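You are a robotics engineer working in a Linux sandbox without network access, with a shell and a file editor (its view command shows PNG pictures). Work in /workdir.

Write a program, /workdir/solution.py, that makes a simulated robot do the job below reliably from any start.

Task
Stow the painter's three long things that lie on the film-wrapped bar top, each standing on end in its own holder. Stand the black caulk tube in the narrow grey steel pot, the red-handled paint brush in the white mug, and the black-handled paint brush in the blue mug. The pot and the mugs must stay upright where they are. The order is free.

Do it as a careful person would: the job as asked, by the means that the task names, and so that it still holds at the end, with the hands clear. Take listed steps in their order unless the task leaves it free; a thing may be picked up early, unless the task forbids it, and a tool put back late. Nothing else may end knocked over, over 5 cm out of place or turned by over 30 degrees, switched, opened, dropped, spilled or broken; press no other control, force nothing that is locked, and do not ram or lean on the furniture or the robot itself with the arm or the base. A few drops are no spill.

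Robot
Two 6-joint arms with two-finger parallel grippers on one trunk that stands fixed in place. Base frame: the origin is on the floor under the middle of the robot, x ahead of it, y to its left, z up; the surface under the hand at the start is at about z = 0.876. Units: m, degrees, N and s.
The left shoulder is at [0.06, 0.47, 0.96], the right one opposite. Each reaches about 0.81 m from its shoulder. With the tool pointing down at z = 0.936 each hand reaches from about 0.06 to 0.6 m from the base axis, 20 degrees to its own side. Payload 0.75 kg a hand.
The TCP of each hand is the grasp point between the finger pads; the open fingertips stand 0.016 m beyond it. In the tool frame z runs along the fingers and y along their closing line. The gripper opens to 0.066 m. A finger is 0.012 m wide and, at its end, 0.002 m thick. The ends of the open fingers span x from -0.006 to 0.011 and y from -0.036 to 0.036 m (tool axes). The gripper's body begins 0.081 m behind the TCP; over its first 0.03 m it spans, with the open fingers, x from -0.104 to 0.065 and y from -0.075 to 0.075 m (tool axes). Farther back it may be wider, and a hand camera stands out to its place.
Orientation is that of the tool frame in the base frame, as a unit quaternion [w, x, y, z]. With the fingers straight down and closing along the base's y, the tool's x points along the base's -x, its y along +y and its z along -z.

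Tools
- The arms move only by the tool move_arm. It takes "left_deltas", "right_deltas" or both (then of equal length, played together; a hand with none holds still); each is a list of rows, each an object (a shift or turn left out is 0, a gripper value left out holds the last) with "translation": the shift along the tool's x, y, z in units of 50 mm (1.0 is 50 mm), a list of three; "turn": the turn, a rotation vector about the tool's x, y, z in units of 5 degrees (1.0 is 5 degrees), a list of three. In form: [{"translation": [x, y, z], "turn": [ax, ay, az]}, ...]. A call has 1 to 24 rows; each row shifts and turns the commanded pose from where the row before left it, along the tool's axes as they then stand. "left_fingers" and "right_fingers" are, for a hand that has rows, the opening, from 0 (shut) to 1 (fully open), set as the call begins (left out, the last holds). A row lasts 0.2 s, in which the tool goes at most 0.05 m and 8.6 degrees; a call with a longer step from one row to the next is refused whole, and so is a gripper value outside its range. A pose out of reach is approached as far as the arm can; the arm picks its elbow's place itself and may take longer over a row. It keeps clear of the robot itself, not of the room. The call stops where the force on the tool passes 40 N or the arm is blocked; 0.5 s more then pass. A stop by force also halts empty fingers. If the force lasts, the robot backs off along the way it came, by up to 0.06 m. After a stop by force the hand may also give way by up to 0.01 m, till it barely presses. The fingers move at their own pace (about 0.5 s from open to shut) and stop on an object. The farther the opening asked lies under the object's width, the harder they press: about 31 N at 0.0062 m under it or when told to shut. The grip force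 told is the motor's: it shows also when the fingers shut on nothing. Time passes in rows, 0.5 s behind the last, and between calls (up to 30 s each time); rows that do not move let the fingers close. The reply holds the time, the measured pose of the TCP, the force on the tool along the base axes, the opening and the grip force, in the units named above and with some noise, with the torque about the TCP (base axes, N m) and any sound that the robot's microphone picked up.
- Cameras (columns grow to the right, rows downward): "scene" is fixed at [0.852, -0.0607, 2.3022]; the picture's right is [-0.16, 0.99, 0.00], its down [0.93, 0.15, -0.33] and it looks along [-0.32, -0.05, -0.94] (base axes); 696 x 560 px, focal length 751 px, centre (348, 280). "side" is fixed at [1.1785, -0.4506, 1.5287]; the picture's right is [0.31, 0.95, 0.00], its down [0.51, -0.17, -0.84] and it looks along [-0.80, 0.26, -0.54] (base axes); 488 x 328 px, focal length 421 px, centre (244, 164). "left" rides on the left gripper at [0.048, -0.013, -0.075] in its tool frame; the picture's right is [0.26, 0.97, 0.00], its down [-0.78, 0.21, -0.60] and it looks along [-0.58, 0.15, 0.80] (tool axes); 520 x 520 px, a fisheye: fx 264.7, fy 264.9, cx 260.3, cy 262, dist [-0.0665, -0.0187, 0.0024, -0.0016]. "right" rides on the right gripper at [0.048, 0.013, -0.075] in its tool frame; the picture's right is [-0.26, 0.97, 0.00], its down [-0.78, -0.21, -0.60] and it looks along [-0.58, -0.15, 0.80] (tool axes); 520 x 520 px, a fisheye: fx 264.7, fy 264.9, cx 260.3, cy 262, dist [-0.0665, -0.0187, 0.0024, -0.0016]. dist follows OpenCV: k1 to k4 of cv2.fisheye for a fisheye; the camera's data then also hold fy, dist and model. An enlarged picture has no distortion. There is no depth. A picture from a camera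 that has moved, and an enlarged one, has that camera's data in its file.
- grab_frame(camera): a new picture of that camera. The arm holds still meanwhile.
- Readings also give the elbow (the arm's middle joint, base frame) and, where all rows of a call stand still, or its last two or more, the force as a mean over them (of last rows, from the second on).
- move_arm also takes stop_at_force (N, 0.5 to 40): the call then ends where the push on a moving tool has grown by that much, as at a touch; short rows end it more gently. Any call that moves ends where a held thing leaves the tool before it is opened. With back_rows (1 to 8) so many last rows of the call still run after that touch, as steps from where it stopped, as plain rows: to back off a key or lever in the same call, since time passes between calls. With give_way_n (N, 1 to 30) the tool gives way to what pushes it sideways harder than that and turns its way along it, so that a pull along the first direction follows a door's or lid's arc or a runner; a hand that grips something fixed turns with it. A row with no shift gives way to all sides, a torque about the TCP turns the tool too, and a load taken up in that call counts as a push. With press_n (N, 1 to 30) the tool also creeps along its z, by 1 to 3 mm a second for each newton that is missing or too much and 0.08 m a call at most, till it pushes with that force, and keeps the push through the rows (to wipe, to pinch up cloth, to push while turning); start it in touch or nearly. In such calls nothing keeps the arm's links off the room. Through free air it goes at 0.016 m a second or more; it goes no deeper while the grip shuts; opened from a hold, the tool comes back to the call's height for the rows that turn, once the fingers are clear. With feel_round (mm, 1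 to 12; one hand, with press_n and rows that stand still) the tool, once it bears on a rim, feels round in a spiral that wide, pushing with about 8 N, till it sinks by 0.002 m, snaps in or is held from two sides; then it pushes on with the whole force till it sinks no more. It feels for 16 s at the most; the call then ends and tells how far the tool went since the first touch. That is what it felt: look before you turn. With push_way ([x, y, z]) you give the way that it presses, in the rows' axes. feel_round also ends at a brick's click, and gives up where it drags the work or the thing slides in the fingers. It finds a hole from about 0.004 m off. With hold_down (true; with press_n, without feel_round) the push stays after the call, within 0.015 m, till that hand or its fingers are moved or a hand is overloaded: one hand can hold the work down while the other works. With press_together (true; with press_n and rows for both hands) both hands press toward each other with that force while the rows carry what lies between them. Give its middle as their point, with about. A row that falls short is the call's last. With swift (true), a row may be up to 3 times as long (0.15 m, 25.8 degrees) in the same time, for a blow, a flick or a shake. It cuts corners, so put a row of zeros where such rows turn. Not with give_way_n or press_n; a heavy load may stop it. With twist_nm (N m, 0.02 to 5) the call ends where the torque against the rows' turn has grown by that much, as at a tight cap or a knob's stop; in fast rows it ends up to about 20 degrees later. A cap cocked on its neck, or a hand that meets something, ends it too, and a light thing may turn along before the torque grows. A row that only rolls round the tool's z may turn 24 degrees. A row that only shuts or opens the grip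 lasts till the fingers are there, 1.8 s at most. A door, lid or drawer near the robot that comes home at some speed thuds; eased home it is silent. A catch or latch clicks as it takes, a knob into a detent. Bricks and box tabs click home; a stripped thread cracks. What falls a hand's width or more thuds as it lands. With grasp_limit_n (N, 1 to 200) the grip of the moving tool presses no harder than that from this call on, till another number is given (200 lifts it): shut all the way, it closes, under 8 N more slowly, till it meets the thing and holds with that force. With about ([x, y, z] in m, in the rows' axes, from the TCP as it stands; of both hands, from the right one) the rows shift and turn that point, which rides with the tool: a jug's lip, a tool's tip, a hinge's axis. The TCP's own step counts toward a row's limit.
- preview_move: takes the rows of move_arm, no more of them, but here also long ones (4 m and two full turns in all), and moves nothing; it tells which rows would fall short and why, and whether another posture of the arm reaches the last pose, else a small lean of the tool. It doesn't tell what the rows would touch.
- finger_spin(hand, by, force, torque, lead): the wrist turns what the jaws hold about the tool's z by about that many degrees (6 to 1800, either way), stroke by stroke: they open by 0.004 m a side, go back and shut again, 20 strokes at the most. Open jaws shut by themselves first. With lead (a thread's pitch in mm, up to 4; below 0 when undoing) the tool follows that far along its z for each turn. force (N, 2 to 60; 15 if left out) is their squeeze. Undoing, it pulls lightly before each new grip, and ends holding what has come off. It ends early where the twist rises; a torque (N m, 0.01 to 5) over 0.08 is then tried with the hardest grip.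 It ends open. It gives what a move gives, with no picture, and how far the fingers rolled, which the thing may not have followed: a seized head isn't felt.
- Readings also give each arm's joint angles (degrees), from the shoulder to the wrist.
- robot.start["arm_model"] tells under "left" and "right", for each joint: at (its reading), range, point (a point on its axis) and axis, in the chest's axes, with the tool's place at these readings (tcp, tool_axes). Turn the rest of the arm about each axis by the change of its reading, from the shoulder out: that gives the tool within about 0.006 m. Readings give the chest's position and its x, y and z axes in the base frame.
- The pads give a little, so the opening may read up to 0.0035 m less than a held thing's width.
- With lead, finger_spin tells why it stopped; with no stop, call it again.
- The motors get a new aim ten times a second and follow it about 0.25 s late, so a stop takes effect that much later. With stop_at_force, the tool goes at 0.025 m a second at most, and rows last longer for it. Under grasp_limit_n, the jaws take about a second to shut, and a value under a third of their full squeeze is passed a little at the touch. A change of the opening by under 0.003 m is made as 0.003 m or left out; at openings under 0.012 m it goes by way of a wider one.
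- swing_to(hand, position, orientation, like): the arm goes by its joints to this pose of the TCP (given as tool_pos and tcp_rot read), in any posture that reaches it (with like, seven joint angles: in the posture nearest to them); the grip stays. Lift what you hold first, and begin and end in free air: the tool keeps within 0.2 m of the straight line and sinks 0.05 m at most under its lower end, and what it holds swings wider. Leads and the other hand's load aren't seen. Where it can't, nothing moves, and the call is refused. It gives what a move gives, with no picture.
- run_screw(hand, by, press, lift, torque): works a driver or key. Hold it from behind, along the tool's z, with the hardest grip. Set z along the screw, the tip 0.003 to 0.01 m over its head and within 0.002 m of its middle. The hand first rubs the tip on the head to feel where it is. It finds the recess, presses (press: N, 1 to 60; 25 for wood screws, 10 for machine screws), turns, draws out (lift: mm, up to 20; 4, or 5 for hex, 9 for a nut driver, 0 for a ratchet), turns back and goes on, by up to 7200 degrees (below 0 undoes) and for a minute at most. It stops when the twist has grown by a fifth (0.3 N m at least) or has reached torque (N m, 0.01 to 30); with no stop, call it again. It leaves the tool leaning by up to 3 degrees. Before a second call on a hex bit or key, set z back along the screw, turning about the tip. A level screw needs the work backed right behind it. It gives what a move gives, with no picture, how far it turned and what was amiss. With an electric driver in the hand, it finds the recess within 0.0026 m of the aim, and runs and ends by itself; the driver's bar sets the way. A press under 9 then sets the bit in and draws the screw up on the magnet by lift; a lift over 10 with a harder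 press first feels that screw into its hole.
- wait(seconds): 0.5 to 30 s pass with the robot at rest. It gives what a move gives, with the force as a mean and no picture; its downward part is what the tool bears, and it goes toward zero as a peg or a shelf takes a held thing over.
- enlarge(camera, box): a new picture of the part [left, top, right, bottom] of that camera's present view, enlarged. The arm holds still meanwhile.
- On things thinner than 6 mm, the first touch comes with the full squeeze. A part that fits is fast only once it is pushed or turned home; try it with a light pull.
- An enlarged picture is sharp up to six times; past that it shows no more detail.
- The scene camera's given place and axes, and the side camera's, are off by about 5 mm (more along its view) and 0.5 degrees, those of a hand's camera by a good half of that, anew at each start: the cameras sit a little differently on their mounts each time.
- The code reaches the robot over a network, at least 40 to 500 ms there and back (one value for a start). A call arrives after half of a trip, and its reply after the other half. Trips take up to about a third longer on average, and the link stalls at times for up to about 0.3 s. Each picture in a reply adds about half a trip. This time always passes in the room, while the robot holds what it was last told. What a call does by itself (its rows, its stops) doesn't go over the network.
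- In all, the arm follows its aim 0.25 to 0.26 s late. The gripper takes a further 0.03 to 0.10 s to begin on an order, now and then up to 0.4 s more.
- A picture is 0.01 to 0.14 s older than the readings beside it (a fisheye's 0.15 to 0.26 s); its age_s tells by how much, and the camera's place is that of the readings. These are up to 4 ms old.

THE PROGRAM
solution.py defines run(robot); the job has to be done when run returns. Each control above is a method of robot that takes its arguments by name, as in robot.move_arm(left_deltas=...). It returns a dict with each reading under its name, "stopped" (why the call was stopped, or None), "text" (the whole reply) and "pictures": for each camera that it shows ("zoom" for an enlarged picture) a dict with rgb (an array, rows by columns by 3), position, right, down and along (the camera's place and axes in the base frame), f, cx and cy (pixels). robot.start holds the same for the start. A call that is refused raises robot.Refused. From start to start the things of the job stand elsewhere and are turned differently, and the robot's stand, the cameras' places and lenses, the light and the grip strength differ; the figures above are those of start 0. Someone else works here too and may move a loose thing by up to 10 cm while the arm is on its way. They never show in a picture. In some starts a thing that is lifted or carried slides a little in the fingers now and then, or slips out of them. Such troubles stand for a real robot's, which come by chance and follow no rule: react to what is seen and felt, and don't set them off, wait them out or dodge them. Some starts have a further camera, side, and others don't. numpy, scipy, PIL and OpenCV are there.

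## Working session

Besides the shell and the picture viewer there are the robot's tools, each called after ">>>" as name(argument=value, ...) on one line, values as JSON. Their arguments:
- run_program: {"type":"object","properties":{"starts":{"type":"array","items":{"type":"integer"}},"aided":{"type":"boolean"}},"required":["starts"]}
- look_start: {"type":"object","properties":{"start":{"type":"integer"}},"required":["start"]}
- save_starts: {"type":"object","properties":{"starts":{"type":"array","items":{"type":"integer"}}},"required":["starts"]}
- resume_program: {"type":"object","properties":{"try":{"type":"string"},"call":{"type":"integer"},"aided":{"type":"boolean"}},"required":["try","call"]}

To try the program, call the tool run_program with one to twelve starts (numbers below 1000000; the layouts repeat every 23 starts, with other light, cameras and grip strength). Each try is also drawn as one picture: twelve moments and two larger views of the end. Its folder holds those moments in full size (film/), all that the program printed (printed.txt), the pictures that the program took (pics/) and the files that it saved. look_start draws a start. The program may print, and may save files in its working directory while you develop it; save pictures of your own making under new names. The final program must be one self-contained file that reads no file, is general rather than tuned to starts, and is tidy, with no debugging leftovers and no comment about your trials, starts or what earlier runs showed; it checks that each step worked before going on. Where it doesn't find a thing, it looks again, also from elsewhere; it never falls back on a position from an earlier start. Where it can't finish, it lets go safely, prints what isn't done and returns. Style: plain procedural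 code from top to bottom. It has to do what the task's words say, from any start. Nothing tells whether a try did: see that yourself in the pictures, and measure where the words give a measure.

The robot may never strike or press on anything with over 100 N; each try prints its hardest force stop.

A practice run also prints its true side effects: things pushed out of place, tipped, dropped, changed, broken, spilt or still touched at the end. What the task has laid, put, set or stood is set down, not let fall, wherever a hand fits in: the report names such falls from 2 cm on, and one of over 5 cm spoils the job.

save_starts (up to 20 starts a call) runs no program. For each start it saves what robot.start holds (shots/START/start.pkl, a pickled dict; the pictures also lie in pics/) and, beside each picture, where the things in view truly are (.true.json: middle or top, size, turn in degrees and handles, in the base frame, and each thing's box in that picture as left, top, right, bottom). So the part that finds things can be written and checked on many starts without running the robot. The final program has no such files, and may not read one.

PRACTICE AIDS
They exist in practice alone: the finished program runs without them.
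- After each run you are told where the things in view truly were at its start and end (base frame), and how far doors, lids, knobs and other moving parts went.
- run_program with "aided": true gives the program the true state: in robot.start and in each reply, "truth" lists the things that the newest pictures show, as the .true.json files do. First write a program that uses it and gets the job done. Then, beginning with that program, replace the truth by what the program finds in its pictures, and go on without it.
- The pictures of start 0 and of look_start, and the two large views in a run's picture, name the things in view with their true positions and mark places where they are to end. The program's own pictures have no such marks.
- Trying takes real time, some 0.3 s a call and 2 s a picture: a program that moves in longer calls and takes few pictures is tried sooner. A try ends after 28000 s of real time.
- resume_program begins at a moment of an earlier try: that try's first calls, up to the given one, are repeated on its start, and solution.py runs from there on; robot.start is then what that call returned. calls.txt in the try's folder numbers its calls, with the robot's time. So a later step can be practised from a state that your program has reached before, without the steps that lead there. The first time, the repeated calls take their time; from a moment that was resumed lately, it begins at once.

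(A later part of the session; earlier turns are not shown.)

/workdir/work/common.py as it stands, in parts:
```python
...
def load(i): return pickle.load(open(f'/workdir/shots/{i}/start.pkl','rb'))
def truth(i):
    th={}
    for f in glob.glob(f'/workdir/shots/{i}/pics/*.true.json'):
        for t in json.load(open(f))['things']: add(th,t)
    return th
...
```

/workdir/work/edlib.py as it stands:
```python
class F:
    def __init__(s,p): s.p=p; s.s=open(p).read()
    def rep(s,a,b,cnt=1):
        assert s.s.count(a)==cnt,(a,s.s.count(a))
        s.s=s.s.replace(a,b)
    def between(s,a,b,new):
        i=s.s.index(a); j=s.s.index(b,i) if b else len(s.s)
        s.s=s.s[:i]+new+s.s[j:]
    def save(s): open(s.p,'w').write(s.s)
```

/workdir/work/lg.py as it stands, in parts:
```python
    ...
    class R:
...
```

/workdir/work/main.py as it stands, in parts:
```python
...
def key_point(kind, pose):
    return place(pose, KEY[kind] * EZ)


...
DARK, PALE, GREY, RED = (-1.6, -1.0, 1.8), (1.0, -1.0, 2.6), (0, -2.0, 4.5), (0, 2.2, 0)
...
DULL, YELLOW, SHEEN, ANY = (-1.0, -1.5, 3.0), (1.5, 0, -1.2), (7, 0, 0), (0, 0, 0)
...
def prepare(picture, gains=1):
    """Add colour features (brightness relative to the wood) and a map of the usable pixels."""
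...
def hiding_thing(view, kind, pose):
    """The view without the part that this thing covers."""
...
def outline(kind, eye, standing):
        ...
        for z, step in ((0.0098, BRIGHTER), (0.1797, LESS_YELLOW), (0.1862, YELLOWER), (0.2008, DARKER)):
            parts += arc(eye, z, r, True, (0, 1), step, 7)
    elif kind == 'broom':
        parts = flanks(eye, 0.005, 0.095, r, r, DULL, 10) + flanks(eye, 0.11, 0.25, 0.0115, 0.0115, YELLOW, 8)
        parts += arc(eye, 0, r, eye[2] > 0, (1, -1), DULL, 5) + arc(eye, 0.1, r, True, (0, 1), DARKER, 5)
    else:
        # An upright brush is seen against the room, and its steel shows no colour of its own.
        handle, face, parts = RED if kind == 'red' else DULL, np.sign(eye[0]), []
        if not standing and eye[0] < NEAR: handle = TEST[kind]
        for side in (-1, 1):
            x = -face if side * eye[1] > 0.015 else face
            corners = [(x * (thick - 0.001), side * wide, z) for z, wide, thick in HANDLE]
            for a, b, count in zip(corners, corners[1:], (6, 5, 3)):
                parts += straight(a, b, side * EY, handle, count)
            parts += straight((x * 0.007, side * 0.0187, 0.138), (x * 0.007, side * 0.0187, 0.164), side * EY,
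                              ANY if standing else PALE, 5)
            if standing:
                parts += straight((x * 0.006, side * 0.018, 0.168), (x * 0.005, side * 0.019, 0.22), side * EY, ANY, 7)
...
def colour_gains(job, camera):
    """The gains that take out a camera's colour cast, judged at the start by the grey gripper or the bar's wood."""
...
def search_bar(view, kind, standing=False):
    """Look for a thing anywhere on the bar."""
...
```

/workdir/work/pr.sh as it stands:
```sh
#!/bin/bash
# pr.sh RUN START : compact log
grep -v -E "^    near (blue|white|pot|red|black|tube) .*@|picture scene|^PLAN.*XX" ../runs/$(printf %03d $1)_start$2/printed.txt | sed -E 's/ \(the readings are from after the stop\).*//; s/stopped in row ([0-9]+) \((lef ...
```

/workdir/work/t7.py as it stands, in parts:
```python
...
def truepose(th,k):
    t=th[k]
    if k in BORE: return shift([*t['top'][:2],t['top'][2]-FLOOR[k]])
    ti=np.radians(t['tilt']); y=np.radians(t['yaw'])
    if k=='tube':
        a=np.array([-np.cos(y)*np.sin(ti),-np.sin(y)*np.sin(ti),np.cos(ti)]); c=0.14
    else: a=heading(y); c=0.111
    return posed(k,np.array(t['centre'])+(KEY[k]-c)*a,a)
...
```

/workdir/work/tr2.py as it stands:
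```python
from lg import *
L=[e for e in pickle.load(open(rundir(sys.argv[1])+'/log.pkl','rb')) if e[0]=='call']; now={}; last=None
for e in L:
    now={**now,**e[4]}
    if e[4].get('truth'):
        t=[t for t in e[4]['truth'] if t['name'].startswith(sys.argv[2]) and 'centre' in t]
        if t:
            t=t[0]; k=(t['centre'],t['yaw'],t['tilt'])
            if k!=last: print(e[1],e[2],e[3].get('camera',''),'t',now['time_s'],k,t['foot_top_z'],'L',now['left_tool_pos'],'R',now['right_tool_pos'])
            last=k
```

```bash
cd /workdir/work; cat nr1.py; cat mk_near.py; cat t7.py; cat t9.py; cat ov.py; cat common.py | head -40; ./pr.sh 21 9 | head -150
```

```text
from lg import *
import main
from multiprocessing import Pool
S=pickle.load(open('near.pkl','rb'))
# triples
T=[S[i:i+3] for i in range(len(S)-2) if len({(s['run'],s['kind']) for s in S[i:i+3]})==1 and S[i+2]['n']-S[i]['n']<12 and S[i]['now'][S[i]['cam']+'_tool_pos'][2]>0.985 and S[i+2]['now'][S[i]['cam']+'_tool_pos'][2]<0.96 and S[i]['kind']!='tube']
def work(t):
    pose=t[0]['pose']; k=t[0]['kind']; out=[]
    for s in t:
        v=view_of(s); sc,p=search_near(v,k,pose,0.015,0.012); 
        out.append((sc,edge_match(v,k,p),np.degrees(np.arctan2(p[1,2],p[0,2])),key_point(k,p))); pose=facing(k,p,EZ)
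    return out
if __name__=='__main__':
    with Pool(2) as P: R=P.map(work,T)
    for k in ('black','red'):
        A=np.array([[o[0] for o in r] for t,r in zip(T,R) if t[0]['kind']==k])
        B=np.array([[o[1] for o in r] for t,r in zip(T,R) if t[0]['kind']==k and '021_start112' not in t[0]['run'] and r[2][1]>0.2]); print('   edge',B.mean(0).round(2),np.percentile(B,10,axis=0).round(2),B.min(0).round(2))
        print(k,len(A),'mean',A.mean(0).round(2),'p10',np.percentile(A,10,axis=0).round(2),'min',A.min(0).round(2))
    for t,r in zip(T,R):
        dy=(r[2][2]-r[0][2]+180)%360-180
        if min(o[0] for o in r)<float(sys.argv[1]) or abs(dy)>2.5: print(t[0]['run'],[s['n'] for s in t],t[0]['kind'],[f'{o[0]:.2f}/{o[1]:.2f}' for o in r],'dyaw %.1f'%dy,np.round((r[2][3]-r[1][3])*1000,1))
from lg import *
import os
S=[]
for d in sorted(glob.glob('/workdir/runs/01[89]_*')+glob.glob('/workdir/runs/02[01]_*')):
    n=os.path.basename(d); E=read(f"{int(n[:3])}:{n[9:]}"); prev=None
    for e in E:
        if e['cam'] in SIDE and e['fits'] and e['fits'][0][0]=='fit' and e['fits'][0][1] in ('red','black','tube') and not upright(e['fits'][0][3]) and e['now'][e['cam']+'_width']>0.06:
            k=e['fits'][0][1]; t=[t for t in e['truth'] if t['name']=={'red':'sash brush','black':'paint brush','tube':'latex caulk tube'}[k]]
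            S.append(dict(run=n,n=e['n'],kind=k,pic=e['pic'],now=e['now'],cam=e['cam'],gains=e['gains'],src=e['src'],score=e['fits'][0][2],pose=e['fits'][0][3],truth=t[0] if t else None))
pickle.dump(S,open('near.pkl','wb')); print(len(S))
from common import load, truth, loadpic
from main import *
import sys,time
def truepose(th,k):
    t=th[k]
    if k in BORE: return shift([*t['top'][:2],t['top'][2]-FLOOR[k]])
    ti=np.radians(t['tilt']); y=np.radians(t['yaw'])
    if k=='tube':
        a=np.array([-np.cos(y)*np.sin(ti),-np.sin(y)*np.sin(ti),np.cos(ti)]); c=0.14
    else: a=heading(y); c=0.111
    return posed(k,np.array(t['centre'])+(KEY[k]-c)*a,a)
if __name__=='__main__':
  cam=sys.argv[1]
  for i in range(int(sys.argv[2]),int(sys.argv[3])):
    th=truth(i); S=load(i); v=prepare(S['pictures'][cam],colour_gains(SimpleNamespace(robot=SimpleNamespace(start=S),now=S),cam) if len(sys.argv)>4 else 1); s=f'{i:2d} '; t=time.time()
    for k in ('blue','white','pot','tube','red','black'):
        f=lambda v: search_bar(v,k)
        sc,pose=f(v)
        p0=truepose(th,k) if k in th else pose
        e=np.linalg.norm((key_point(k,pose)-key_point(k,p0))[:2])+np.linalg.norm(pose[:3,2]-p0[:3,2])*0.05
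        v=hiding_thing(v,k,pose)
        s2,_=f(v)
        s+=f"{k} {sc:.2f} {e*1000:3.0f}{'!' if e>0.035 else ' '}({s2:.2f})| "
    s+='standing %.2f'%search_bar(v,'tube',True)[0]
    print(s,round(time.time()-t,1),flush=True)
from common import load, truth
from main import *
from t7 import truepose
import sys,time
def fake(hand,q,now):
    T,_=forward(hand,q); x,y,z,w=Rotation.from_matrix(T[:3,:3]).as_quat()
    now[hand+'_tcp_rot']=[w,x,y,z]; now[hand+'_tool_pos']=T[:3,3]; now[hand+'_joint angles']=np.insert(np.degrees(q),2,0)
def parkpose(hand):
    s=SIDE[hand]; return frame(spin(EZ,s*np.radians(60))@np.diag([-1.,1,-1]),[0.14,-0.2*s,1.1])
def world(i):
    th=truth(i)
    for j in (i+23,i-23):
        if 0<=j<40: th={**truth(j),**th}
    P={k:truepose(th,k) for k in th}
    o=np.array(th['tube']['centre'])-[0.49,-0.241,0]; o[2]=0
    a=np.array([0.574,0.25,1.057])+o; ax=unit(np.array([1.21,0.115,0.31])-[0.574,0.25,1.057])
    P['broom']=posed('broom',a+KEY['broom']*ax,ax)
    if 'white' not in P: P['white']=shift(o+[0.49,0.307,TOP])
    return P,o
if __name__=='__main__':
  for i in range(int(sys.argv[1]),int(sys.argv[2])):
    P,o=world(i); job=SimpleNamespace(now={},poses=P,held=None,missing=set(),grip=None)
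    for h in SIDE: fake(h,inverse(h,parkpose(h)),job.now)
    wall=[(np.array([x,-0.53,0.8])+o,np.array([x,-0.53,2])+o,0.03) for x in (0.6,0.64,0.68)]
    for k in HOME:
        if HOME[k] not in P: print(i,k,'no holder'); continue
        t=time.time()
        c,h,g,face=best_grip(job,k,P[k])
        if not np.isfinite(c): print(i,k,'INFEASIBLE'); continue
        c2,seat=best_seat(job,h,k,g)
        tilt=np.degrees(np.arcsin(-g[2,2])); az=np.degrees(np.arctan2(seat[1,0],seat[0,0])); lean=np.degrees(np.arcsin(-seat[2,0]))
        s=f'{i:2d} {k:5s} {h:5s} c {c:4.1f} (seat {c2:.1f}) tilt {tilt:3.0f} az {az:4.0f} lean {lean:3.0f}'
        try:
            r1=route(job,h,raised(h,P[k]@g,LOOK)); 
            fake(h,inverse(h,raised(h,P[k]@g,0.04)),job.now)
            seated=P[HOME[k]]@seat@g; hov=shift((LENGTH[HOME[k]]+HOVER)*EZ)@seated@peek(h,k)
            load_=load_balls(k,g)
            job.held,job.grip=k,g; r2=route(job,h,hov); job.held=None; q=inverse(h,r2)
            _,gap,room=hazard(job,h,q,obstacles(job,h,[k]),load_)
            B=np.vstack([HAND,load_])
            wg=min(clearance(carried(r2,B),B[:,3],wall).min(),clearance(carried(seated,HAND),HAND[:,3],wall),clearance(carried(r1,HAND),HAND[:,3],wall).min())
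            s+=f' | gap {gap[0]*1000:.0f} {gap[40:-40].min()*1000:.0f} {gap[-1]*1000:.0f} wall {wg*1000:.0f} room {np.degrees(room.min()):.0f} x {r2[:,0,3].min():.2f} z {r2[:,2,3].max():.2f} q {np.degrees(q[0]).round().astype(int)} {np.degrees(q[-1]).round().astype(int)}'
            P[k]=P[HOME[k]]@seat
            fake(h,inverse(h,seated@shift(-BACK_OFF*EZ)),job.now)
            r3=route(job,h,parkpose(h))
        except Setback as e: s+=' !! '+str(e)
        fake(h,inverse(h,parkpose(h)),job.now)
        print(s,round(time.time()-t,1),flush=True)
from main import *
def overlay(v,items,scale=3,box=None,edges=False,span=0.003):
    im=cv2.resize(v['rgb'],None,fx=scale,fy=scale,interpolation=cv2.INTER_CUBIC)
    if 'clear' in v:
        m=cv2.resize(v['clear'],None,fx=scale,fy=scale,interpolation=cv2.INTER_NEAREST)<0.5
        im[m]=(im[m]*0.7+np.array([0,40,70])).astype(np.uint8)
    allp=[]
    for kind,pose,*c in items:
        _,at,n,_=drawn(v,kind,pose,lambda X:project(v,X))
        for a in at: cv2.circle(im,tuple(np.rint((a+0.5)*scale-0.5).astype(int).clip(-9999,9999).tolist()),2,c[0] if c else (0,255,0),-1)
        allp.append(at)
    if box=='auto':
        p=np.vstack(allp); c=(p.min(0)+p.max(0))/2; h=max((p.max(0)-p.min(0)).max()/2*1.2,20)
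        M=np.array([[1,0,-(c[0]-h)*scale],[0,1,-(c[1]-h)*scale]]); im=cv2.warpAffine(im,M,(int(2*h*scale),)*2)
    return im
def sheet(ims,cols,size,path,labels=None):
    ims=[cv2.resize(i,(size,size),interpolation=cv2.INTER_AREA) for i in ims]
    if labels:
        for i,l in zip(ims,labels): cv2.putText(i,str(l),(4,16),0,0.5,(255,255,0),1)
    while len(ims)%cols: ims.append(ims[0]*0)
    cv2.imwrite(path,np.vstack([np.hstack(ims[k:k+cols]) for k in range(0,len(ims),cols)])[...,::-1])
import pickle, json, glob, numpy as np, cv2, os
def load(i): return pickle.load(open(f'/workdir/shots/{i}/start.pkl','rb'))
def truth(i):
    th={}
    for f in glob.glob(f'/workdir/shots/{i}/pics/*.true.json'):
        for t in json.load(open(f))['things']: add(th,t)
    return th
def add(th,t):
    n=t['name']
    if 'top' in t:
        if 'pot' in n: th['pot']=t
        elif t['top'][2]>0.888: th['blue']=t
        else: th['white']=t
    elif n.startswith('latex'): th['tube']=t
    elif n.startswith('sash'): th['red']=t
    elif n.startswith('paint b'): th['black']=t
def loadpic(path):
    p=json.load(open(path[:-4]+'.json'))
    p={k:(np.array(v) if isinstance(v,list) else v) for k,v in p.items()}
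    p['rgb']=cv2.imread(path)[...,::-1].copy(); return p
def ray(p,uv):
    uv=np.array(uv,float)
    x=(uv[...,0]-p['cx'])/p['f']; y=(uv[...,1]-p['cy'])/p.get('fy',p['f'])
    d=x[...,None]*p['right']+y[...,None]*p['down']+p['along']
    return d/np.linalg.norm(d,axis=-1,keepdims=True)
def proj(p,X):
    d=np.array(X,float)-p['position']
    x,y,z=d@p['right'],d@p['down'],d@p['along']
    if 'dist' in p:
        r=np.hypot(x,y); t=np.arctan2(r,z); k=p['dist']
        s=t*(1+k[0]*t**2+k[1]*t**4+k[2]*t**6+k[3]*t**8)/np.maximum(r,1e-9)
        return np.stack([p['cx']+p['f']*x*s,p['cy']+p['fy']*y*s],-1)
    return np.stack([p['cx']+p['f']*x/z,p['cy']+p['f']*y/z],-1)
def tri(obs):
    A=np.zeros((3,3));b=np.zeros(3)
    for o,d in obs:
        M=np.eye(3)-np.outer(d,d);A+=M;b+=M@o
    X=np.linalg.solve(A,b)
    return X,[round(float(np.linalg.norm(np.cross(X-o,d))),4) for o,d in obs]
def onplane(p,uv,z):
    bar blue 0.78 [704.,119.,978.] ax[-0.022,-0.009,1.]
    bar white 0.85 [483.,399.,977.] ax[-0.,-0.021,1.]
    bar pot 0.84 [614.,-391.,975.] ax[-0.002,-0.012,1.]
    bar tube 0.71 [598.,-160.,902.] ax[0.004,-0.998,-0.057]
    bar red 0.89 [509.,208.,891.] ax[-0.995,-0.008,0.096]
    bar black 0.72 [516.,70.,892.] ax[-0.082,0.997,-0.007]
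    broom 0.75 [742.,292.,968.] ax[0.66,-0.141,-0.738]
PLAN tube cost 1.90 right tilt 25
  #6 picture right
    near tube 0.38 [592.,-186.,891.] ax[-0.013,-1.,-0.023]
  #9 picture right
    near tube 0.27 [592.,-206.,892.] ax[0.002,-1.,-0.007]
Setback: the caulk tube is not where it was.
PLAN tube cost 1.82 right tilt 25
  #14 picture right
    near tube 0.36 [593.,-192.,895.] ax[0.002,-1.,0.017]
  #16 picture right
    near tube 0.30 [592.,-205.,893.] ax[0.014,-0.999,0.045]
  #18 picture right
    near tube 0.12 [591.,-185.,895.] ax[-0.031,-0.999,0.019]
Setback: the caulk tube is not where it was.
  #19 t44 right rows 4 {'right_fingers': 1} pos [592.2,-205.3,923.3] F [-2.,0.,2.] w 0.0661  
PLAN black cost 3.73 left tilt 15
  #27 picture left
    near black 0.69 [511.,56.,901.] ax[-0.162,0.985,-0.066]
  #30 picture left
    near black 0.61 [509.,57.,899.] ax[-0.163,0.984,-0.071]
  #32 picture left
    near black 0.67 [499.,87.,897.] ax[-0.168,0.983,-0.072]
Setback: the black-handled brush is not where it was.
  #33 t69 left rows 4 {'left_fingers': 1} pos [508.5,60.7,940.1] F [0.,0.,4.] w 0.0661  
    near black 0.72 [508.,100.,892.] ax[-0.087,0.996,-0.001]
PLAN black cost 3.51 left tilt 15
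  #39 picture left
    near black 0.72 [504.,86.,900.] ax[-0.169,0.984,-0.061]
  #42 picture left
    near black 0.70 [502.,88.,899.] ax[-0.17,0.984,-0.06]
  #45 picture left
    near black 0.68 [502.,90.,901.] ax[-0.172,0.984,-0.052]
    offset [-2.9,-5.,0.]
    CREEP short 3.2 Fz -0 z 907.3
    EASE z 907.3 Fz -0
  #53 t101 left rows 4 {'left_fingers': 0} pos [502.,93.5,907.2] F [-7.,5.,2.] w 0.0372  
  #60 picture left
    held black True 0.76/0.76 tcp in thing [7.3,-1.7,151.4] tilt 9.1 side 0.6 foot [693.6,115.5,1023.4] ax [-0.092,-0.009,0.996]
  #62 picture left
    near blue 0.81 [684.,87.,994.] ax[-0.029,0.103,0.994]
  #64 picture left
    near blue 0.77 [684.,86.,988.] ax[-0.048,0.102,0.994]
    CREEP short -13.9 Fz -1 z 1140.1
  #67 picture left
    in_place (0.129, 0.2) True n 19 median 0.19 mm
    SIGHT 0.69 holder [681.,90.,986.] ax[-0.039,0.099,0.994] moved [-0.9,-1.8,-3.1] foot in holder [11.1,-5.8,102.7] ax [-0.171,-0.011,0.985]
    CREEP short 7.3 Fz 3 z 1107.5
  #73 picture left
    in_place (0.129, 0.2) True n 19 median 0.39 mm
    SIGHT 0.63 holder [679.,94.,984.] ax[-0.035,0.099,0.995] moved [0.2,0.,-2.6] foot in holder [8.5,-1.4,73.5] ax [-0.2,0.018,0.98]
    CREEP short 8.1 Fz 12 z 1033.7
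    EASE z 1034.4 Fz 7
  #90 t151 left rows 4 {'left_fingers': 1} pos [647.6,109.4,1024.2] F [-1.,-0.,5.] w 0.0661  
  #93 picture left
    near blue 0.63 [687.,99.,973.] ax[-0.021,0.102,0.995]
    STAND black thing 0.71 foot [23.8,-4.4,7.7] lean 28
    bar black 0.36 [674.,136.,892.] ax[-0.986,0.161,0.038]
PLAN red cost 0.29 left tilt 15
  #99 picture left
    near red 0.76 [505.,192.,898.] ax[-0.997,-0.067,-0.042]
  #102 picture left
    near red 0.53 [502.,193.,896.] ax[-0.996,-0.067,-0.058]
  #104 picture left
    near red 0.40 [501.,195.,897.] ax[-0.997,-0.062,-0.054]
    offset [-4.6,-7.6,0.]
    CREEP short 6.5 Fz 16 z 906.9
    EASE z 907.1 Fz 2
  #112 t191 left rows 4 {'left_fingers': 0} pos [497.2,194.6,905.9] F [-9.,6.,2.] w 0.0375  
  #118 picture left
    held red True 0.78/0.78 tcp in thing [7.4,-1.2,148.7] tilt 10.9 side 0.5 foot [460.7,373.3,1032.4] ax [0.171,0.213,0.962]
  #120 picture left
    near white 0.85 [487.,374.,986.] ax[-0.062,0.073,0.995]
  #123 picture left
    near white 0.75 [488.,372.,980.] ax[-0.069,0.063,0.996]
    CREEP short -1.1 Fz 3 z 1145.6
  #128 picture left
    in_place (0.129, 0.2) True n 19 median 0.80 mm
    SIGHT 0.61 holder [482.,373.,982.] ax[-0.07,0.068,0.995] moved [-2.4,-1.9,-1.2] foot in holder [-1.9,-4.3,112.3] ax [0.123,0.138,0.983]
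    CREEP short -1.1 Fz 4 z 1096.9
  #134 picture left
    in_place (0.129, 0.2) True n 19 median 0.60 mm
    SIGHT 0.58 holder [478.,376.,980.] ax[-0.071,0.071,0.995] moved [-0.6,-0.2,-2.1] foot in holder [-4.7,-6.6,65.5] ax [0.127,0.14,0.982]
    CREEP short 8.2 Fz 20 z 1031.8
    EASE z 1032.4 Fz 1
  #149 t239 left rows 4 {'left_fingers': 1} pos [476.8,393.7,1029.6] F [1.,-0.,-0.] w 0.0661  
  #151 picture left
    near white 0.56 [475.,377.,973.] ax[-0.063,0.058,0.996]
    STAND red thing 0.78 foot [-15.3,-18.8,6.5] lean 33
    bar black 0.35 [672.,134.,892.] ax[-0.986,0.161,0.039]
    bar red 0.46 [508.,477.,892.] ax[0.441,0.897,-0.036]
PLAN tube cost 1.33 right tilt 25
  #156 picture right
    near tube 0.50 [593.,-158.,892.] ax[0.014,-0.994,-0.106]
  #159 picture right
    near tube 0.44 [592.,-160.,895.] ax[0.001,-0.997,-0.081]
  #161 picture right
    near tube 0.39 [591.,-161.,898.] ax[0.002,-0.998,-0.058]
    offset [-5.5,-6.,0.]
    CREEP short 0.9 Fz 4 z 900.1
    EASE z 900.1 Fz 4
  #165 t274 right rows 4 {'right_fingers': 0} pos [590.7,-160.3,898.6] F [25.,8.,8.] w 0.0434  
  #166 t276 right rows 8 {} pos [587.,-161.9,901.3] F [-25.,-10.,-6.] w 0.0434 STOP r6 40 N
  #168 t278 right rows 8 {} pos [594.5,-157.1,906.3] F [-21.,-9.,-6.] w 0.0434 STOP r7 40 N
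  #169 t281 right rows 21 {} pos [581.9,-163.6,902.6] F [-26.,-12.,-5.] w 0.0434 STOP r3 40 N
  #176 picture right
    ring 0.73    foot 0.76    held tube True 0.46/0.42 tcp in thing [-0.4,-0.5,115.4] tilt 17.7 side 0.4 foot [534.8,-406.2,1039.1] ax [0.051,-0.114,0.992]
Setback: the caulk tube moved in the fingers.
  #181 picture right
    ring 0.77    foot 0.88    held tube True 0.45/0.35 tcp in thing [0.2,0.,115.7] tilt 17.5 side 0.3 foot [547.9,-426.9,1026.1] ax [0.005,0.001,1.]
  #184 picture right
    near pot 0.82 [611.,-401.,973.] ax[0.015,-0.002,1.]
    near pot 0.85 [612.,-401.,971.] ax[0.003,0.,1.]
    CREEP short 1.4 Fz -0 z 1118.3
  #192 picture right
    in_place (0.09799999999999999, 0.2) True n 17 median 0.21 mm
    SIGHT 0.72 holder [611.,-402.,970.] ax[0.,0.003,1.] moved [-1.1,-0.6,-1.4] foot in holder [1.8,0.4,132.6] ax [0.006,-0.,1.]
    in_place (-0.001, 0.011) True n 16 median 0.31 mm
    CREEP short 0.7 Fz 2 z 1098.4
  #200 picture right
    in_place (0.09799999999999999, 0.2) True n 17 median 0.33 mm
    SIGHT 0.73 holder [610.,-401.,969.] ax[-0.001,0.007,1.] moved [-0.2,0.6,-0.7] foot in holder [0.1,0.,113.4] ax [0.004,-0.003,1.]
    in_place (-0.001, 0.011) True n 16 median 0.35 mm
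    CREEP short -0.5 Fz 2 z 1069.5
  #208 picture right
    in_place (0.09799999999999999, 0.2) True n 17 median 0.13 mm
    SIGHT 0.67 holder [609.,-401.,972.] ax[-0.007,0.008,1.] moved [-1.3,-0.1,2.5] foot in holder [1.,0.4,82.] ax [0.005,-0.003,1.]
    CREEP short 0.6 Fz 2 z 1038.1
  #214 picture right
    in_place (0.09799999999999999, 0.2) True n 18 median 0.27 mm
    SIGHT 0.56 holder [609.,-401.,971.] ax[-0.01,0.008,1.] moved [-0.,0.,-0.3] foot in holder [0.8,1.7,50.9] ax [0.001,-0.007,1.]
    CREEP short 15.0 Fz 14 z 991.2
    EASE z 991.6 Fz 2
  #230 t354 right rows 4 {'right_fingers': 1} pos [608.8,-400.6,991.6] F [-3.,-1.,-0.] w 0.0661  
  #233 picture right
    near pot 0.49 [610.,-400.,976.] ax[0.006,-0.009,1.]
    STAND tube thing 0.72 foot [0.5,-1.,0.6] lean 1
    bar black 0.37 [671.,135.,892.] ax[-0.986,0.161,0.038]
    bar red 0.45 [507.,479.,892.] ax[0.44,0.897,-0.036]
    bar tube 0.11 [687.,-448.,903.] ax[0.921,-0.389,0.023]
Done: the caulk tube in the steel pot.
Done: the black-handled brush in the blue mug.
Done: the red-handled brush in the white mug.
END latex caulk tube [0.605, -0.402, 1.02] tilt 0 [0.88, 1.16]
```

View /workdir/start0/pics/000_scene.png

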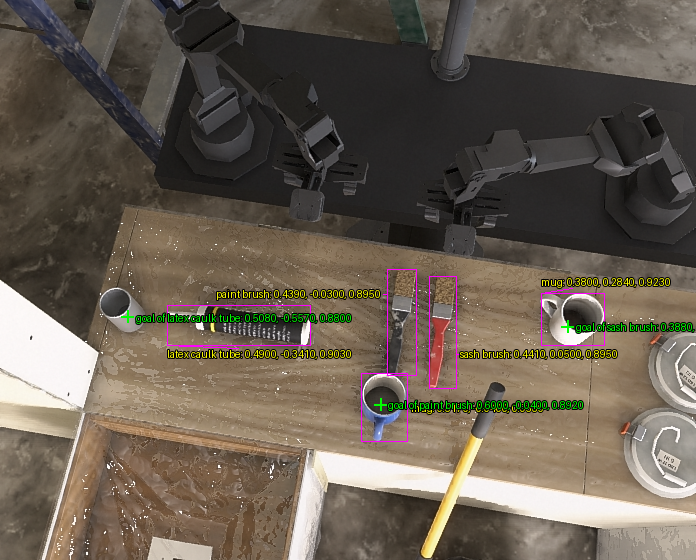

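```bash
cd /workdir/work; export OMP_NUM_THREADS=1; python3 - <<'E'
from edlib import F
f=F('main.py')
f.rep('''import os
NEAR=float(os.environ.get('NEAR',0.3)); TEST=eval(os.environ.get('TEST',"{'red':RED,'black':DULL}"))
''','')
f.rep('''        if not standing and eye[0] < NEAR: handle = TEST[kind]
''','')
f.save()
E
cp main.py main_v7.py
python3 lg.py 21:9 3 560 6 9 14 16 18 159; python3 tr2.py 21:9 latex | head -30
```

```text
0 start  t 0.0 ([0.59, -0.191, 0.903], 90.0, 93) [0.873, 0.934] L [0.2643, 0.1189, 1.1294] R [0.3397, -0.7042, 1.0733]
165 move_arm  t 274.1 ([0.591, -0.191, 0.903], 83.0, 93) [0.873, 0.934] L [0.1387, 0.2015, 1.1065] R [0.5907, -0.1603, 0.8986]
166 move_arm  t 276.0 ([0.587, -0.192, 0.906], 82.0, 93) [0.875, 0.936] L [0.1387, 0.2014, 1.1066] R [0.587, -0.1619, 0.9013]
168 move_arm  t 278.5 ([0.594, -0.188, 0.91], 58.0, 94) [0.875, 0.945] L [0.1387, 0.2014, 1.1066] R [0.5945, -0.1571, 0.9063]
169 move_arm  t 280.8 ([0.583, -0.194, 0.906], 54.0, 95) [0.869, 0.942] L [0.1387, 0.2013, 1.1067] R [0.5819, -0.1636, 0.9026]
170 move_arm  t 283.1 ([0.584, -0.184, 0.933], 47.0, 96) [0.892, 0.974] L [0.1387, 0.2013, 1.1067] R [0.5841, -0.1533, 0.9307]
171 move_arm  t 284.8 ([0.582, -0.177, 0.966], 42.0, 98) [0.92, 1.011] L [0.1387, 0.2013, 1.1068] R [0.5821, -0.1468, 0.9643]
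172 move_arm  t 291.3 ([0.533, -0.356, 1.134], -47.0, 29) [0.997, 1.272] L [0.1387, 0.2013, 1.1068] R [0.5323, -0.3436, 1.1078]
173 move_arm  t 293.4 ([0.537, -0.417, 1.175], -54.0, 9) [1.032, 1.318] L [0.1387, 0.2013, 1.1068] R [0.538, -0.4141, 1.147]
174 move_arm  t 294.5 ([0.537, -0.422, 1.182], -55.0, 8) [1.04, 1.324] L [0.1387, 0.2013, 1.1068] R [0.5384, -0.4198, 1.154]
175 move_arm  t 295.6 ([0.54, -0.421, 1.182], -55.0, 8) [1.039, 1.324] L [0.1387, 0.2013, 1.1068] R [0.5412, -0.4194, 1.1535]
179 move_arm  t 299.1 ([0.554, -0.421, 1.154], -47.0, 2) [1.013, 1.295] L [0.1387, 0.2013, 1.1068] R [0.5563, -0.4224, 1.1256]
180 move_arm  t 300.4 ([0.545, -0.426, 1.17], -47.0, 0) [1.03, 1.31] L [0.1387, 0.2013, 1.1068] R [0.5483, -0.4266, 1.1418]
186 move_arm  t 306.6 ([0.601, -0.403, 1.186], -47.0, 2) [1.045, 1.327] L [0.1387, 0.2013, 1.1067] R [0.6056, -0.4033, 1.158]
187 move_arm  t 307.9 ([0.61, -0.4, 1.178], -47.0, 0) [1.038, 1.318] L [0.1387, 0.2013, 1.1067] R [0.6129, -0.4009, 1.1504]
188 move_arm  t 309.2 ([0.609, -0.402, 1.171], -47.0, 0) [1.031, 1.311] L [0.1387, 0.2013, 1.1067] R [0.6121, -0.4023, 1.1432]
189 move_arm  t 310.5 ([0.609, -0.402, 1.165], -47.0, 0) [1.025, 1.305] L [0.1387, 0.2013, 1.1067] R [0.6124, -0.4024, 1.1371]
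190 move_arm  t 311.8 ([0.609, -0.402, 1.156], -47.0, 0) [1.016, 1.296] L [0.1387, 0.2013, 1.1067] R [0.6123, -0.4025, 1.1284]
191 move_arm  t 313.1 ([0.61, -0.401, 1.146], -46.0, 0) [1.006, 1.286] L [0.1387, 0.2013, 1.1067] R [0.6131, -0.4012, 1.1183]
193 enlarge right t 313.1 ([0.61, -0.4, 1.146], -46.0, 0) [1.006, 1.286] L [0.1387, 0.2013, 1.1067] R [0.6131, -0.4012, 1.1183]
194 move_arm  t 315.0 ([0.609, -0.4, 1.144], -46.0, 0) [1.004, 1.284] L [0.1387, 0.2013, 1.1067] R [0.6125, -0.4007, 1.1161]
195 move_arm  t 316.1 ([0.607, -0.401, 1.139], -47.0, 0) [0.998, 1.279] L [0.1387, 0.2013, 1.1067] R [0.6102, -0.4023, 1.1106]
196 move_arm  t 317.2 ([0.606, -0.401, 1.138], -47.0, 1) [0.997, 1.278] L [0.1387, 0.2013, 1.1067] R [0.6099, -0.4019, 1.1099]
197 move_arm  t 318.3 ([0.606, -0.401, 1.135], -47.0, 0) [0.994, 1.275] L [0.1387, 0.2013, 1.1067] R [0.6098, -0.4018, 1.1068]
198 move_arm  t 319.4 ([0.606, -0.401, 1.132], -47.0, 0) [0.992, 1.273] L [0.1387, 0.2013, 1.1067] R [0.6096, -0.4017, 1.1045]
199 move_arm  t 320.5 ([0.607, -0.4, 1.126], -47.0, 0) [0.986, 1.266] L [0.1387, 0.2013, 1.1067] R [0.6107, -0.4007, 1.0984]
202 move_arm  t 322.4 ([0.606, -0.4, 1.121], -47.0, 0) [0.981, 1.261] L [0.1387, 0.2013, 1.1067] R [0.6102, -0.4012, 1.0929]
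203 move_arm  t 323.5 ([0.606, -0.4, 1.116], -47.0, 1) [0.976, 1.257] L [0.1388, 0.2013, 1.1066] R [0.61, -0.4011, 1.0886]
204 move_arm  t 324.6 ([0.607, -0.4, 1.112], -47.0, 1) [0.971, 1.252] L [0.1388, 0.2013, 1.1066] R [0.6105, -0.4005, 1.0837]
205 move_arm  t 325.7 ([0.607, -0.399, 1.106], -47.0, 1) [0.965, 1.246] L [0.1388, 0.2012, 1.1066] R [0.6112, -0.3995, 1.0779]
```

View /workdir/work/a.png

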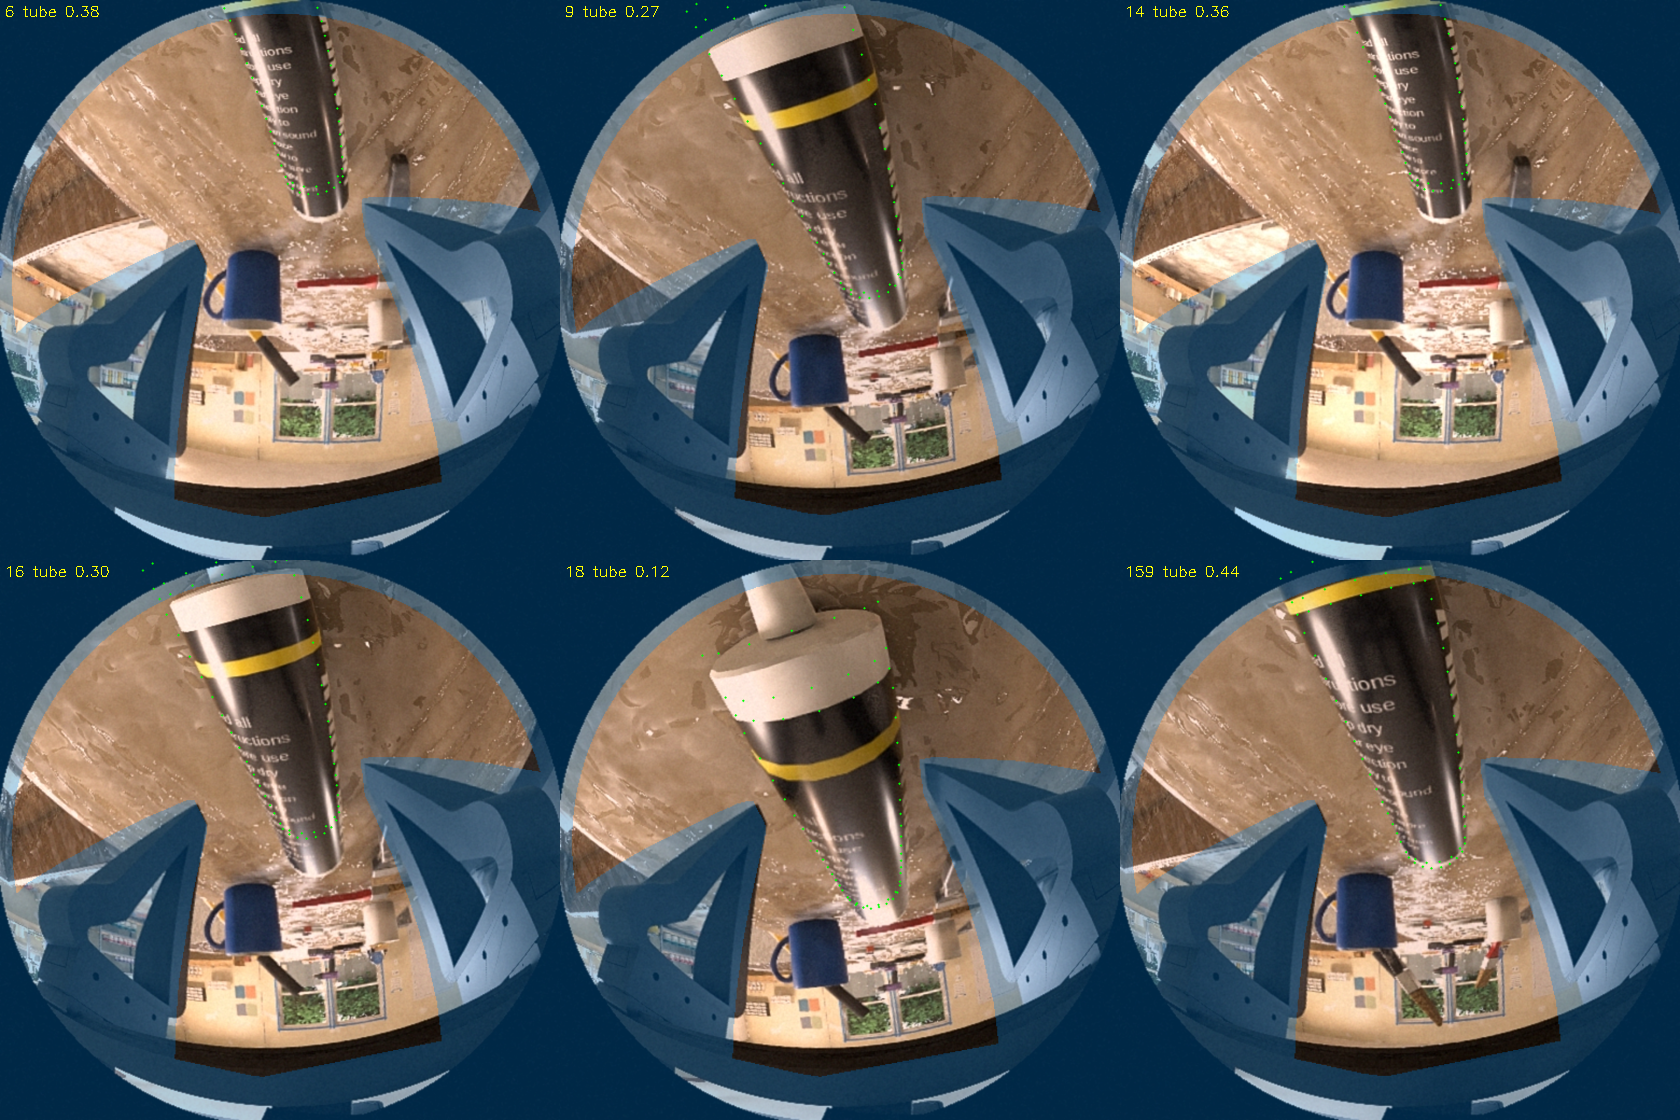

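```bash
cd /workdir/work; export OMP_NUM_THREADS=1; cat > t14.py <<'E'
from t7 import *
import main
from multiprocessing import Pool
def work(i):
    th=truth(i); S=load(i); out=[]
    v0=prepare(S['pictures']['scene'],colour_gains(SimpleNamespace(robot=SimpleNamespace(start=S),now=S),'scene'))
    for k in ('blue','white','pot','tube','red'):
        sc,pose=search_bar(v0,k); v0=hiding_thing(v0,k,pose)
    D=(-1.0, -1.5, 3.0)
    for step in (D,GREY,(-0.4,-1.8,4.0)):
        main.DULL=step
        sc,pose=search_bar(v0,'black'); p0=truepose(th,'black') if 'black' in th else pose
        e=np.linalg.norm((key_point('black',pose)-key_point('black',p0))[:2])+np.linalg.norm(pose[:3,2]-p0[:3,2])*0.05
        out.append((sc,e*1000,search_bar(hiding_thing(v0,'black',pose),'black')[0]))
    return out
if __name__=='__main__':
    with Pool(2) as P: R=np.array(P.map(work,range(40)))
    for j in range(3): print(j,'true',np.sort(R[:,j,0])[:6].round(2),R[:,j,0].mean().round(2),'err',np.sort(R[:,j,1])[-4:].round(),'false',np.sort(R[:,j,2])[-5:].round(2))
E
time python3 t14.py; python3 lg.py 21:112 3 560 | head; ./pr.sh 21 112 | sed -n 60,140p
```

```text
0 true [0.41 0.52 0.61 0.63 0.64 0.65] 0.68 err [ 22.  24.  26. 364.] false [0.46 0.46 0.47 0.48 0.48]
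1 true [0.3  0.57 0.68 0.68 0.68 0.69] 0.74 err [20. 21. 26. 26.] false [0.51 0.53 0.54 0.54 0.59]
2 true [0.3  0.54 0.65 0.66 0.67 0.67] 0.71 err [ 22.  25.  26. 453.] false [0.49 0.5  0.5  0.5  0.55]
    CREEP short 19.6 Fz 15 z 999.9
    EASE z 1000.0 Fz 2
  #92 t134 right rows 4 {'right_fingers': 1} pos [581.2,-351.1,1000.] F [-2.,-2.,-1.] w 0.0659  
  #94 picture right
    near pot 0.56 [565.,-327.,972.] ax[0.027,-0.003,1.]
    STAND tube thing 0.73 foot [0.5,-0.6,-0.2] lean 1
    bar tube 0.15 [687.,77.,903.] ax[0.991,-0.02,-0.129]
PLAN black cost 3.66 right tilt 15
  #101 picture right
    near black 0.64 [378.,-62.,900.] ax[-0.15,-0.988,-0.022]
  #104 picture right
    near black 0.60 [378.,-63.,900.] ax[-0.153,-0.988,-0.02]
  #106 picture right
    near black 0.54 [378.,-64.,900.] ax[-0.153,-0.988,-0.013]
    offset [-0.7,-3.,0.]
    CREEP short 2.9 Fz 14 z 906.2
    EASE z 906.2 Fz 9
  #113 t168 right rows 4 {'right_fingers': 0} pos [380.4,-68.,906.3] F [1.,-1.,7.] w 0.0371  
  #115 t173 right rows 4 {} pos [369.4,-77.8,968.6] F [1.,2.,1.] w 0.0000 stopped in row 4 (right hand): the held thing left the tool; the commanded pose is now the measu
Setback: the black-handled brush slipped out of the fingers.
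  #116 t175 right rows 4 {'right_fingers': 1} pos [369.4,-77.7,968.6] F [0.,2.,0.] w 0.0659  
    bar tube 0.23 [253.,525.,903.] ax[0.001,1.,-0.003]
    bar black 0.41 [368.,-88.,893.] ax[0.329,-0.944,0.016]
  #119 picture side
    bar black 0.66 [360.,-81.,891.] ax[0.343,-0.931,0.121]
PLAN black cost 3.60 right tilt 15
  #123 picture right
    near black 0.37 [359.,-71.,898.] ax[0.352,-0.932,0.079]
  #126 picture right
    near black 0.39 [359.,-65.,894.] ax[0.363,-0.929,0.068]
  #128 picture right
    near black 0.37 [359.,-56.,894.] ax[0.375,-0.924,0.071]
    offset [0.4,5.5,0.]
    CREEP short 9.0 Fz 12 z 906.4
    EASE z 906.4 Fz 7
  #136 t206 right rows 4 {'right_fingers': 0} pos [359.8,-60.,906.6] F [2.,2.,8.] w 0.0152  
Setback: the fingers missed the black-handled brush.
  #137 t209 right rows 4 {'right_fingers': 1} pos [359.2,-59.6,906.9] F [2.,3.,2.] w 0.0655  
    bar tube 0.27 [572.,-329.,903.] ax[0.625,-0.777,-0.074]
    near black 0.38 [369.,-80.,893.] ax[0.332,-0.943,0.023]
    bar black 0.43 [733.,172.,892.] ax[0.616,-0.788,0.02]
  #142 picture side
    bar black 0.65 [359.,-81.,891.] ax[0.35,-0.928,0.126]
PLAN red cost 0.49 left tilt 15
    near black 0.39 [369.,-80.,893.] ax[0.331,-0.943,0.023]
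    bar black 0.49 [734.,172.,892.] ax[0.601,-0.799,0.017]
  #145 picture left
    near red 0.83 [480.,108.,891.] ax[0.122,0.992,0.027]
  #148 picture left
    near red 0.83 [478.,107.,890.] ax[0.128,0.992,0.019]
  #150 picture left
    near red 0.79 [476.,105.,890.] ax[0.134,0.991,0.018]
    offset [-0.3,2.2,0.]
    CREEP short 6.0 Fz 20 z 899.5
    EASE z 899.6 Fz 5
  #160 t249 left rows 4 {'left_fingers': 0} pos [477.7,108.7,900.] F [-5.,4.,5.] w 0.0371  
  #161 t252 left rows 8 {} pos [463.3,119.4,929.8] F [3.,-4.,2.] w 0.0000 stopped in row 8 (left hand): the held thing left the tool; the commanded pose is now the measur
Setback: the red-handled brush slipped out of the fingers.
  #162 t254 left rows 4 {'left_fingers': 1} pos [463.4,119.6,929.7] F [3.,-2.,0.] w 0.0655  
    bar tube 0.25 [572.,-333.,903.] ax[0.622,-0.778,-0.085]
    bar red 0.92 [461.,125.,892.] ax[0.025,1.,0.017]
    bar black 0.43 [732.,169.,892.] ax[0.621,-0.784,0.012]
  #166 picture side
    bar black 0.65 [359.,-81.,891.] ax[0.351,-0.928,0.126]
PLAN red cost 0.35 left tilt 15
    near black 0.41 [368.,-83.,893.] ax[0.331,-0.943,0.023]
    bar black 0.41 [368.,-83.,893.] ax[0.33,-0.944,0.023]
  #169 picture left
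    near red 0.86 [463.,118.,891.] ax[0.068,0.997,0.03]
  #172 picture left
    near red 0.85 [460.,116.,890.] ax[0.076,0.997,0.023]
  #174 picture left
    near red 0.81 [459.,115.,890.] ax[0.081,0.997,0.02]
    offset [-0.3,2.1,0.]
    CREEP short 6.9 Fz 14 z 900.7
    EASE z 900.8 Fz 7
  #181 t290 left rows 4 {'left_fingers': 0} pos [461.6,118.,900.7] F [7.,-4.,10.] w 0.0371  
  #182 t293 left rows 8 {} pos [445.9,128.9,932.7] F [5.,-4.,2.] w 0.0000 stopped in row 7 (left hand): the held thing left the tool; the commanded pose is now the measur
Setback: the red-handled brush slipped out of the fingers.
  #183 t295 left rows 4 {'left_fingers': 1} pos [445.9,129.,932.5] F [4.,-3.,2.] w 0.0659  
    bar tube 0.23 [254.,529.,903.] ax[-0.001,1.,0.001]
real	3m41.764s
user	7m4.994s
sys	0m10.461s
```

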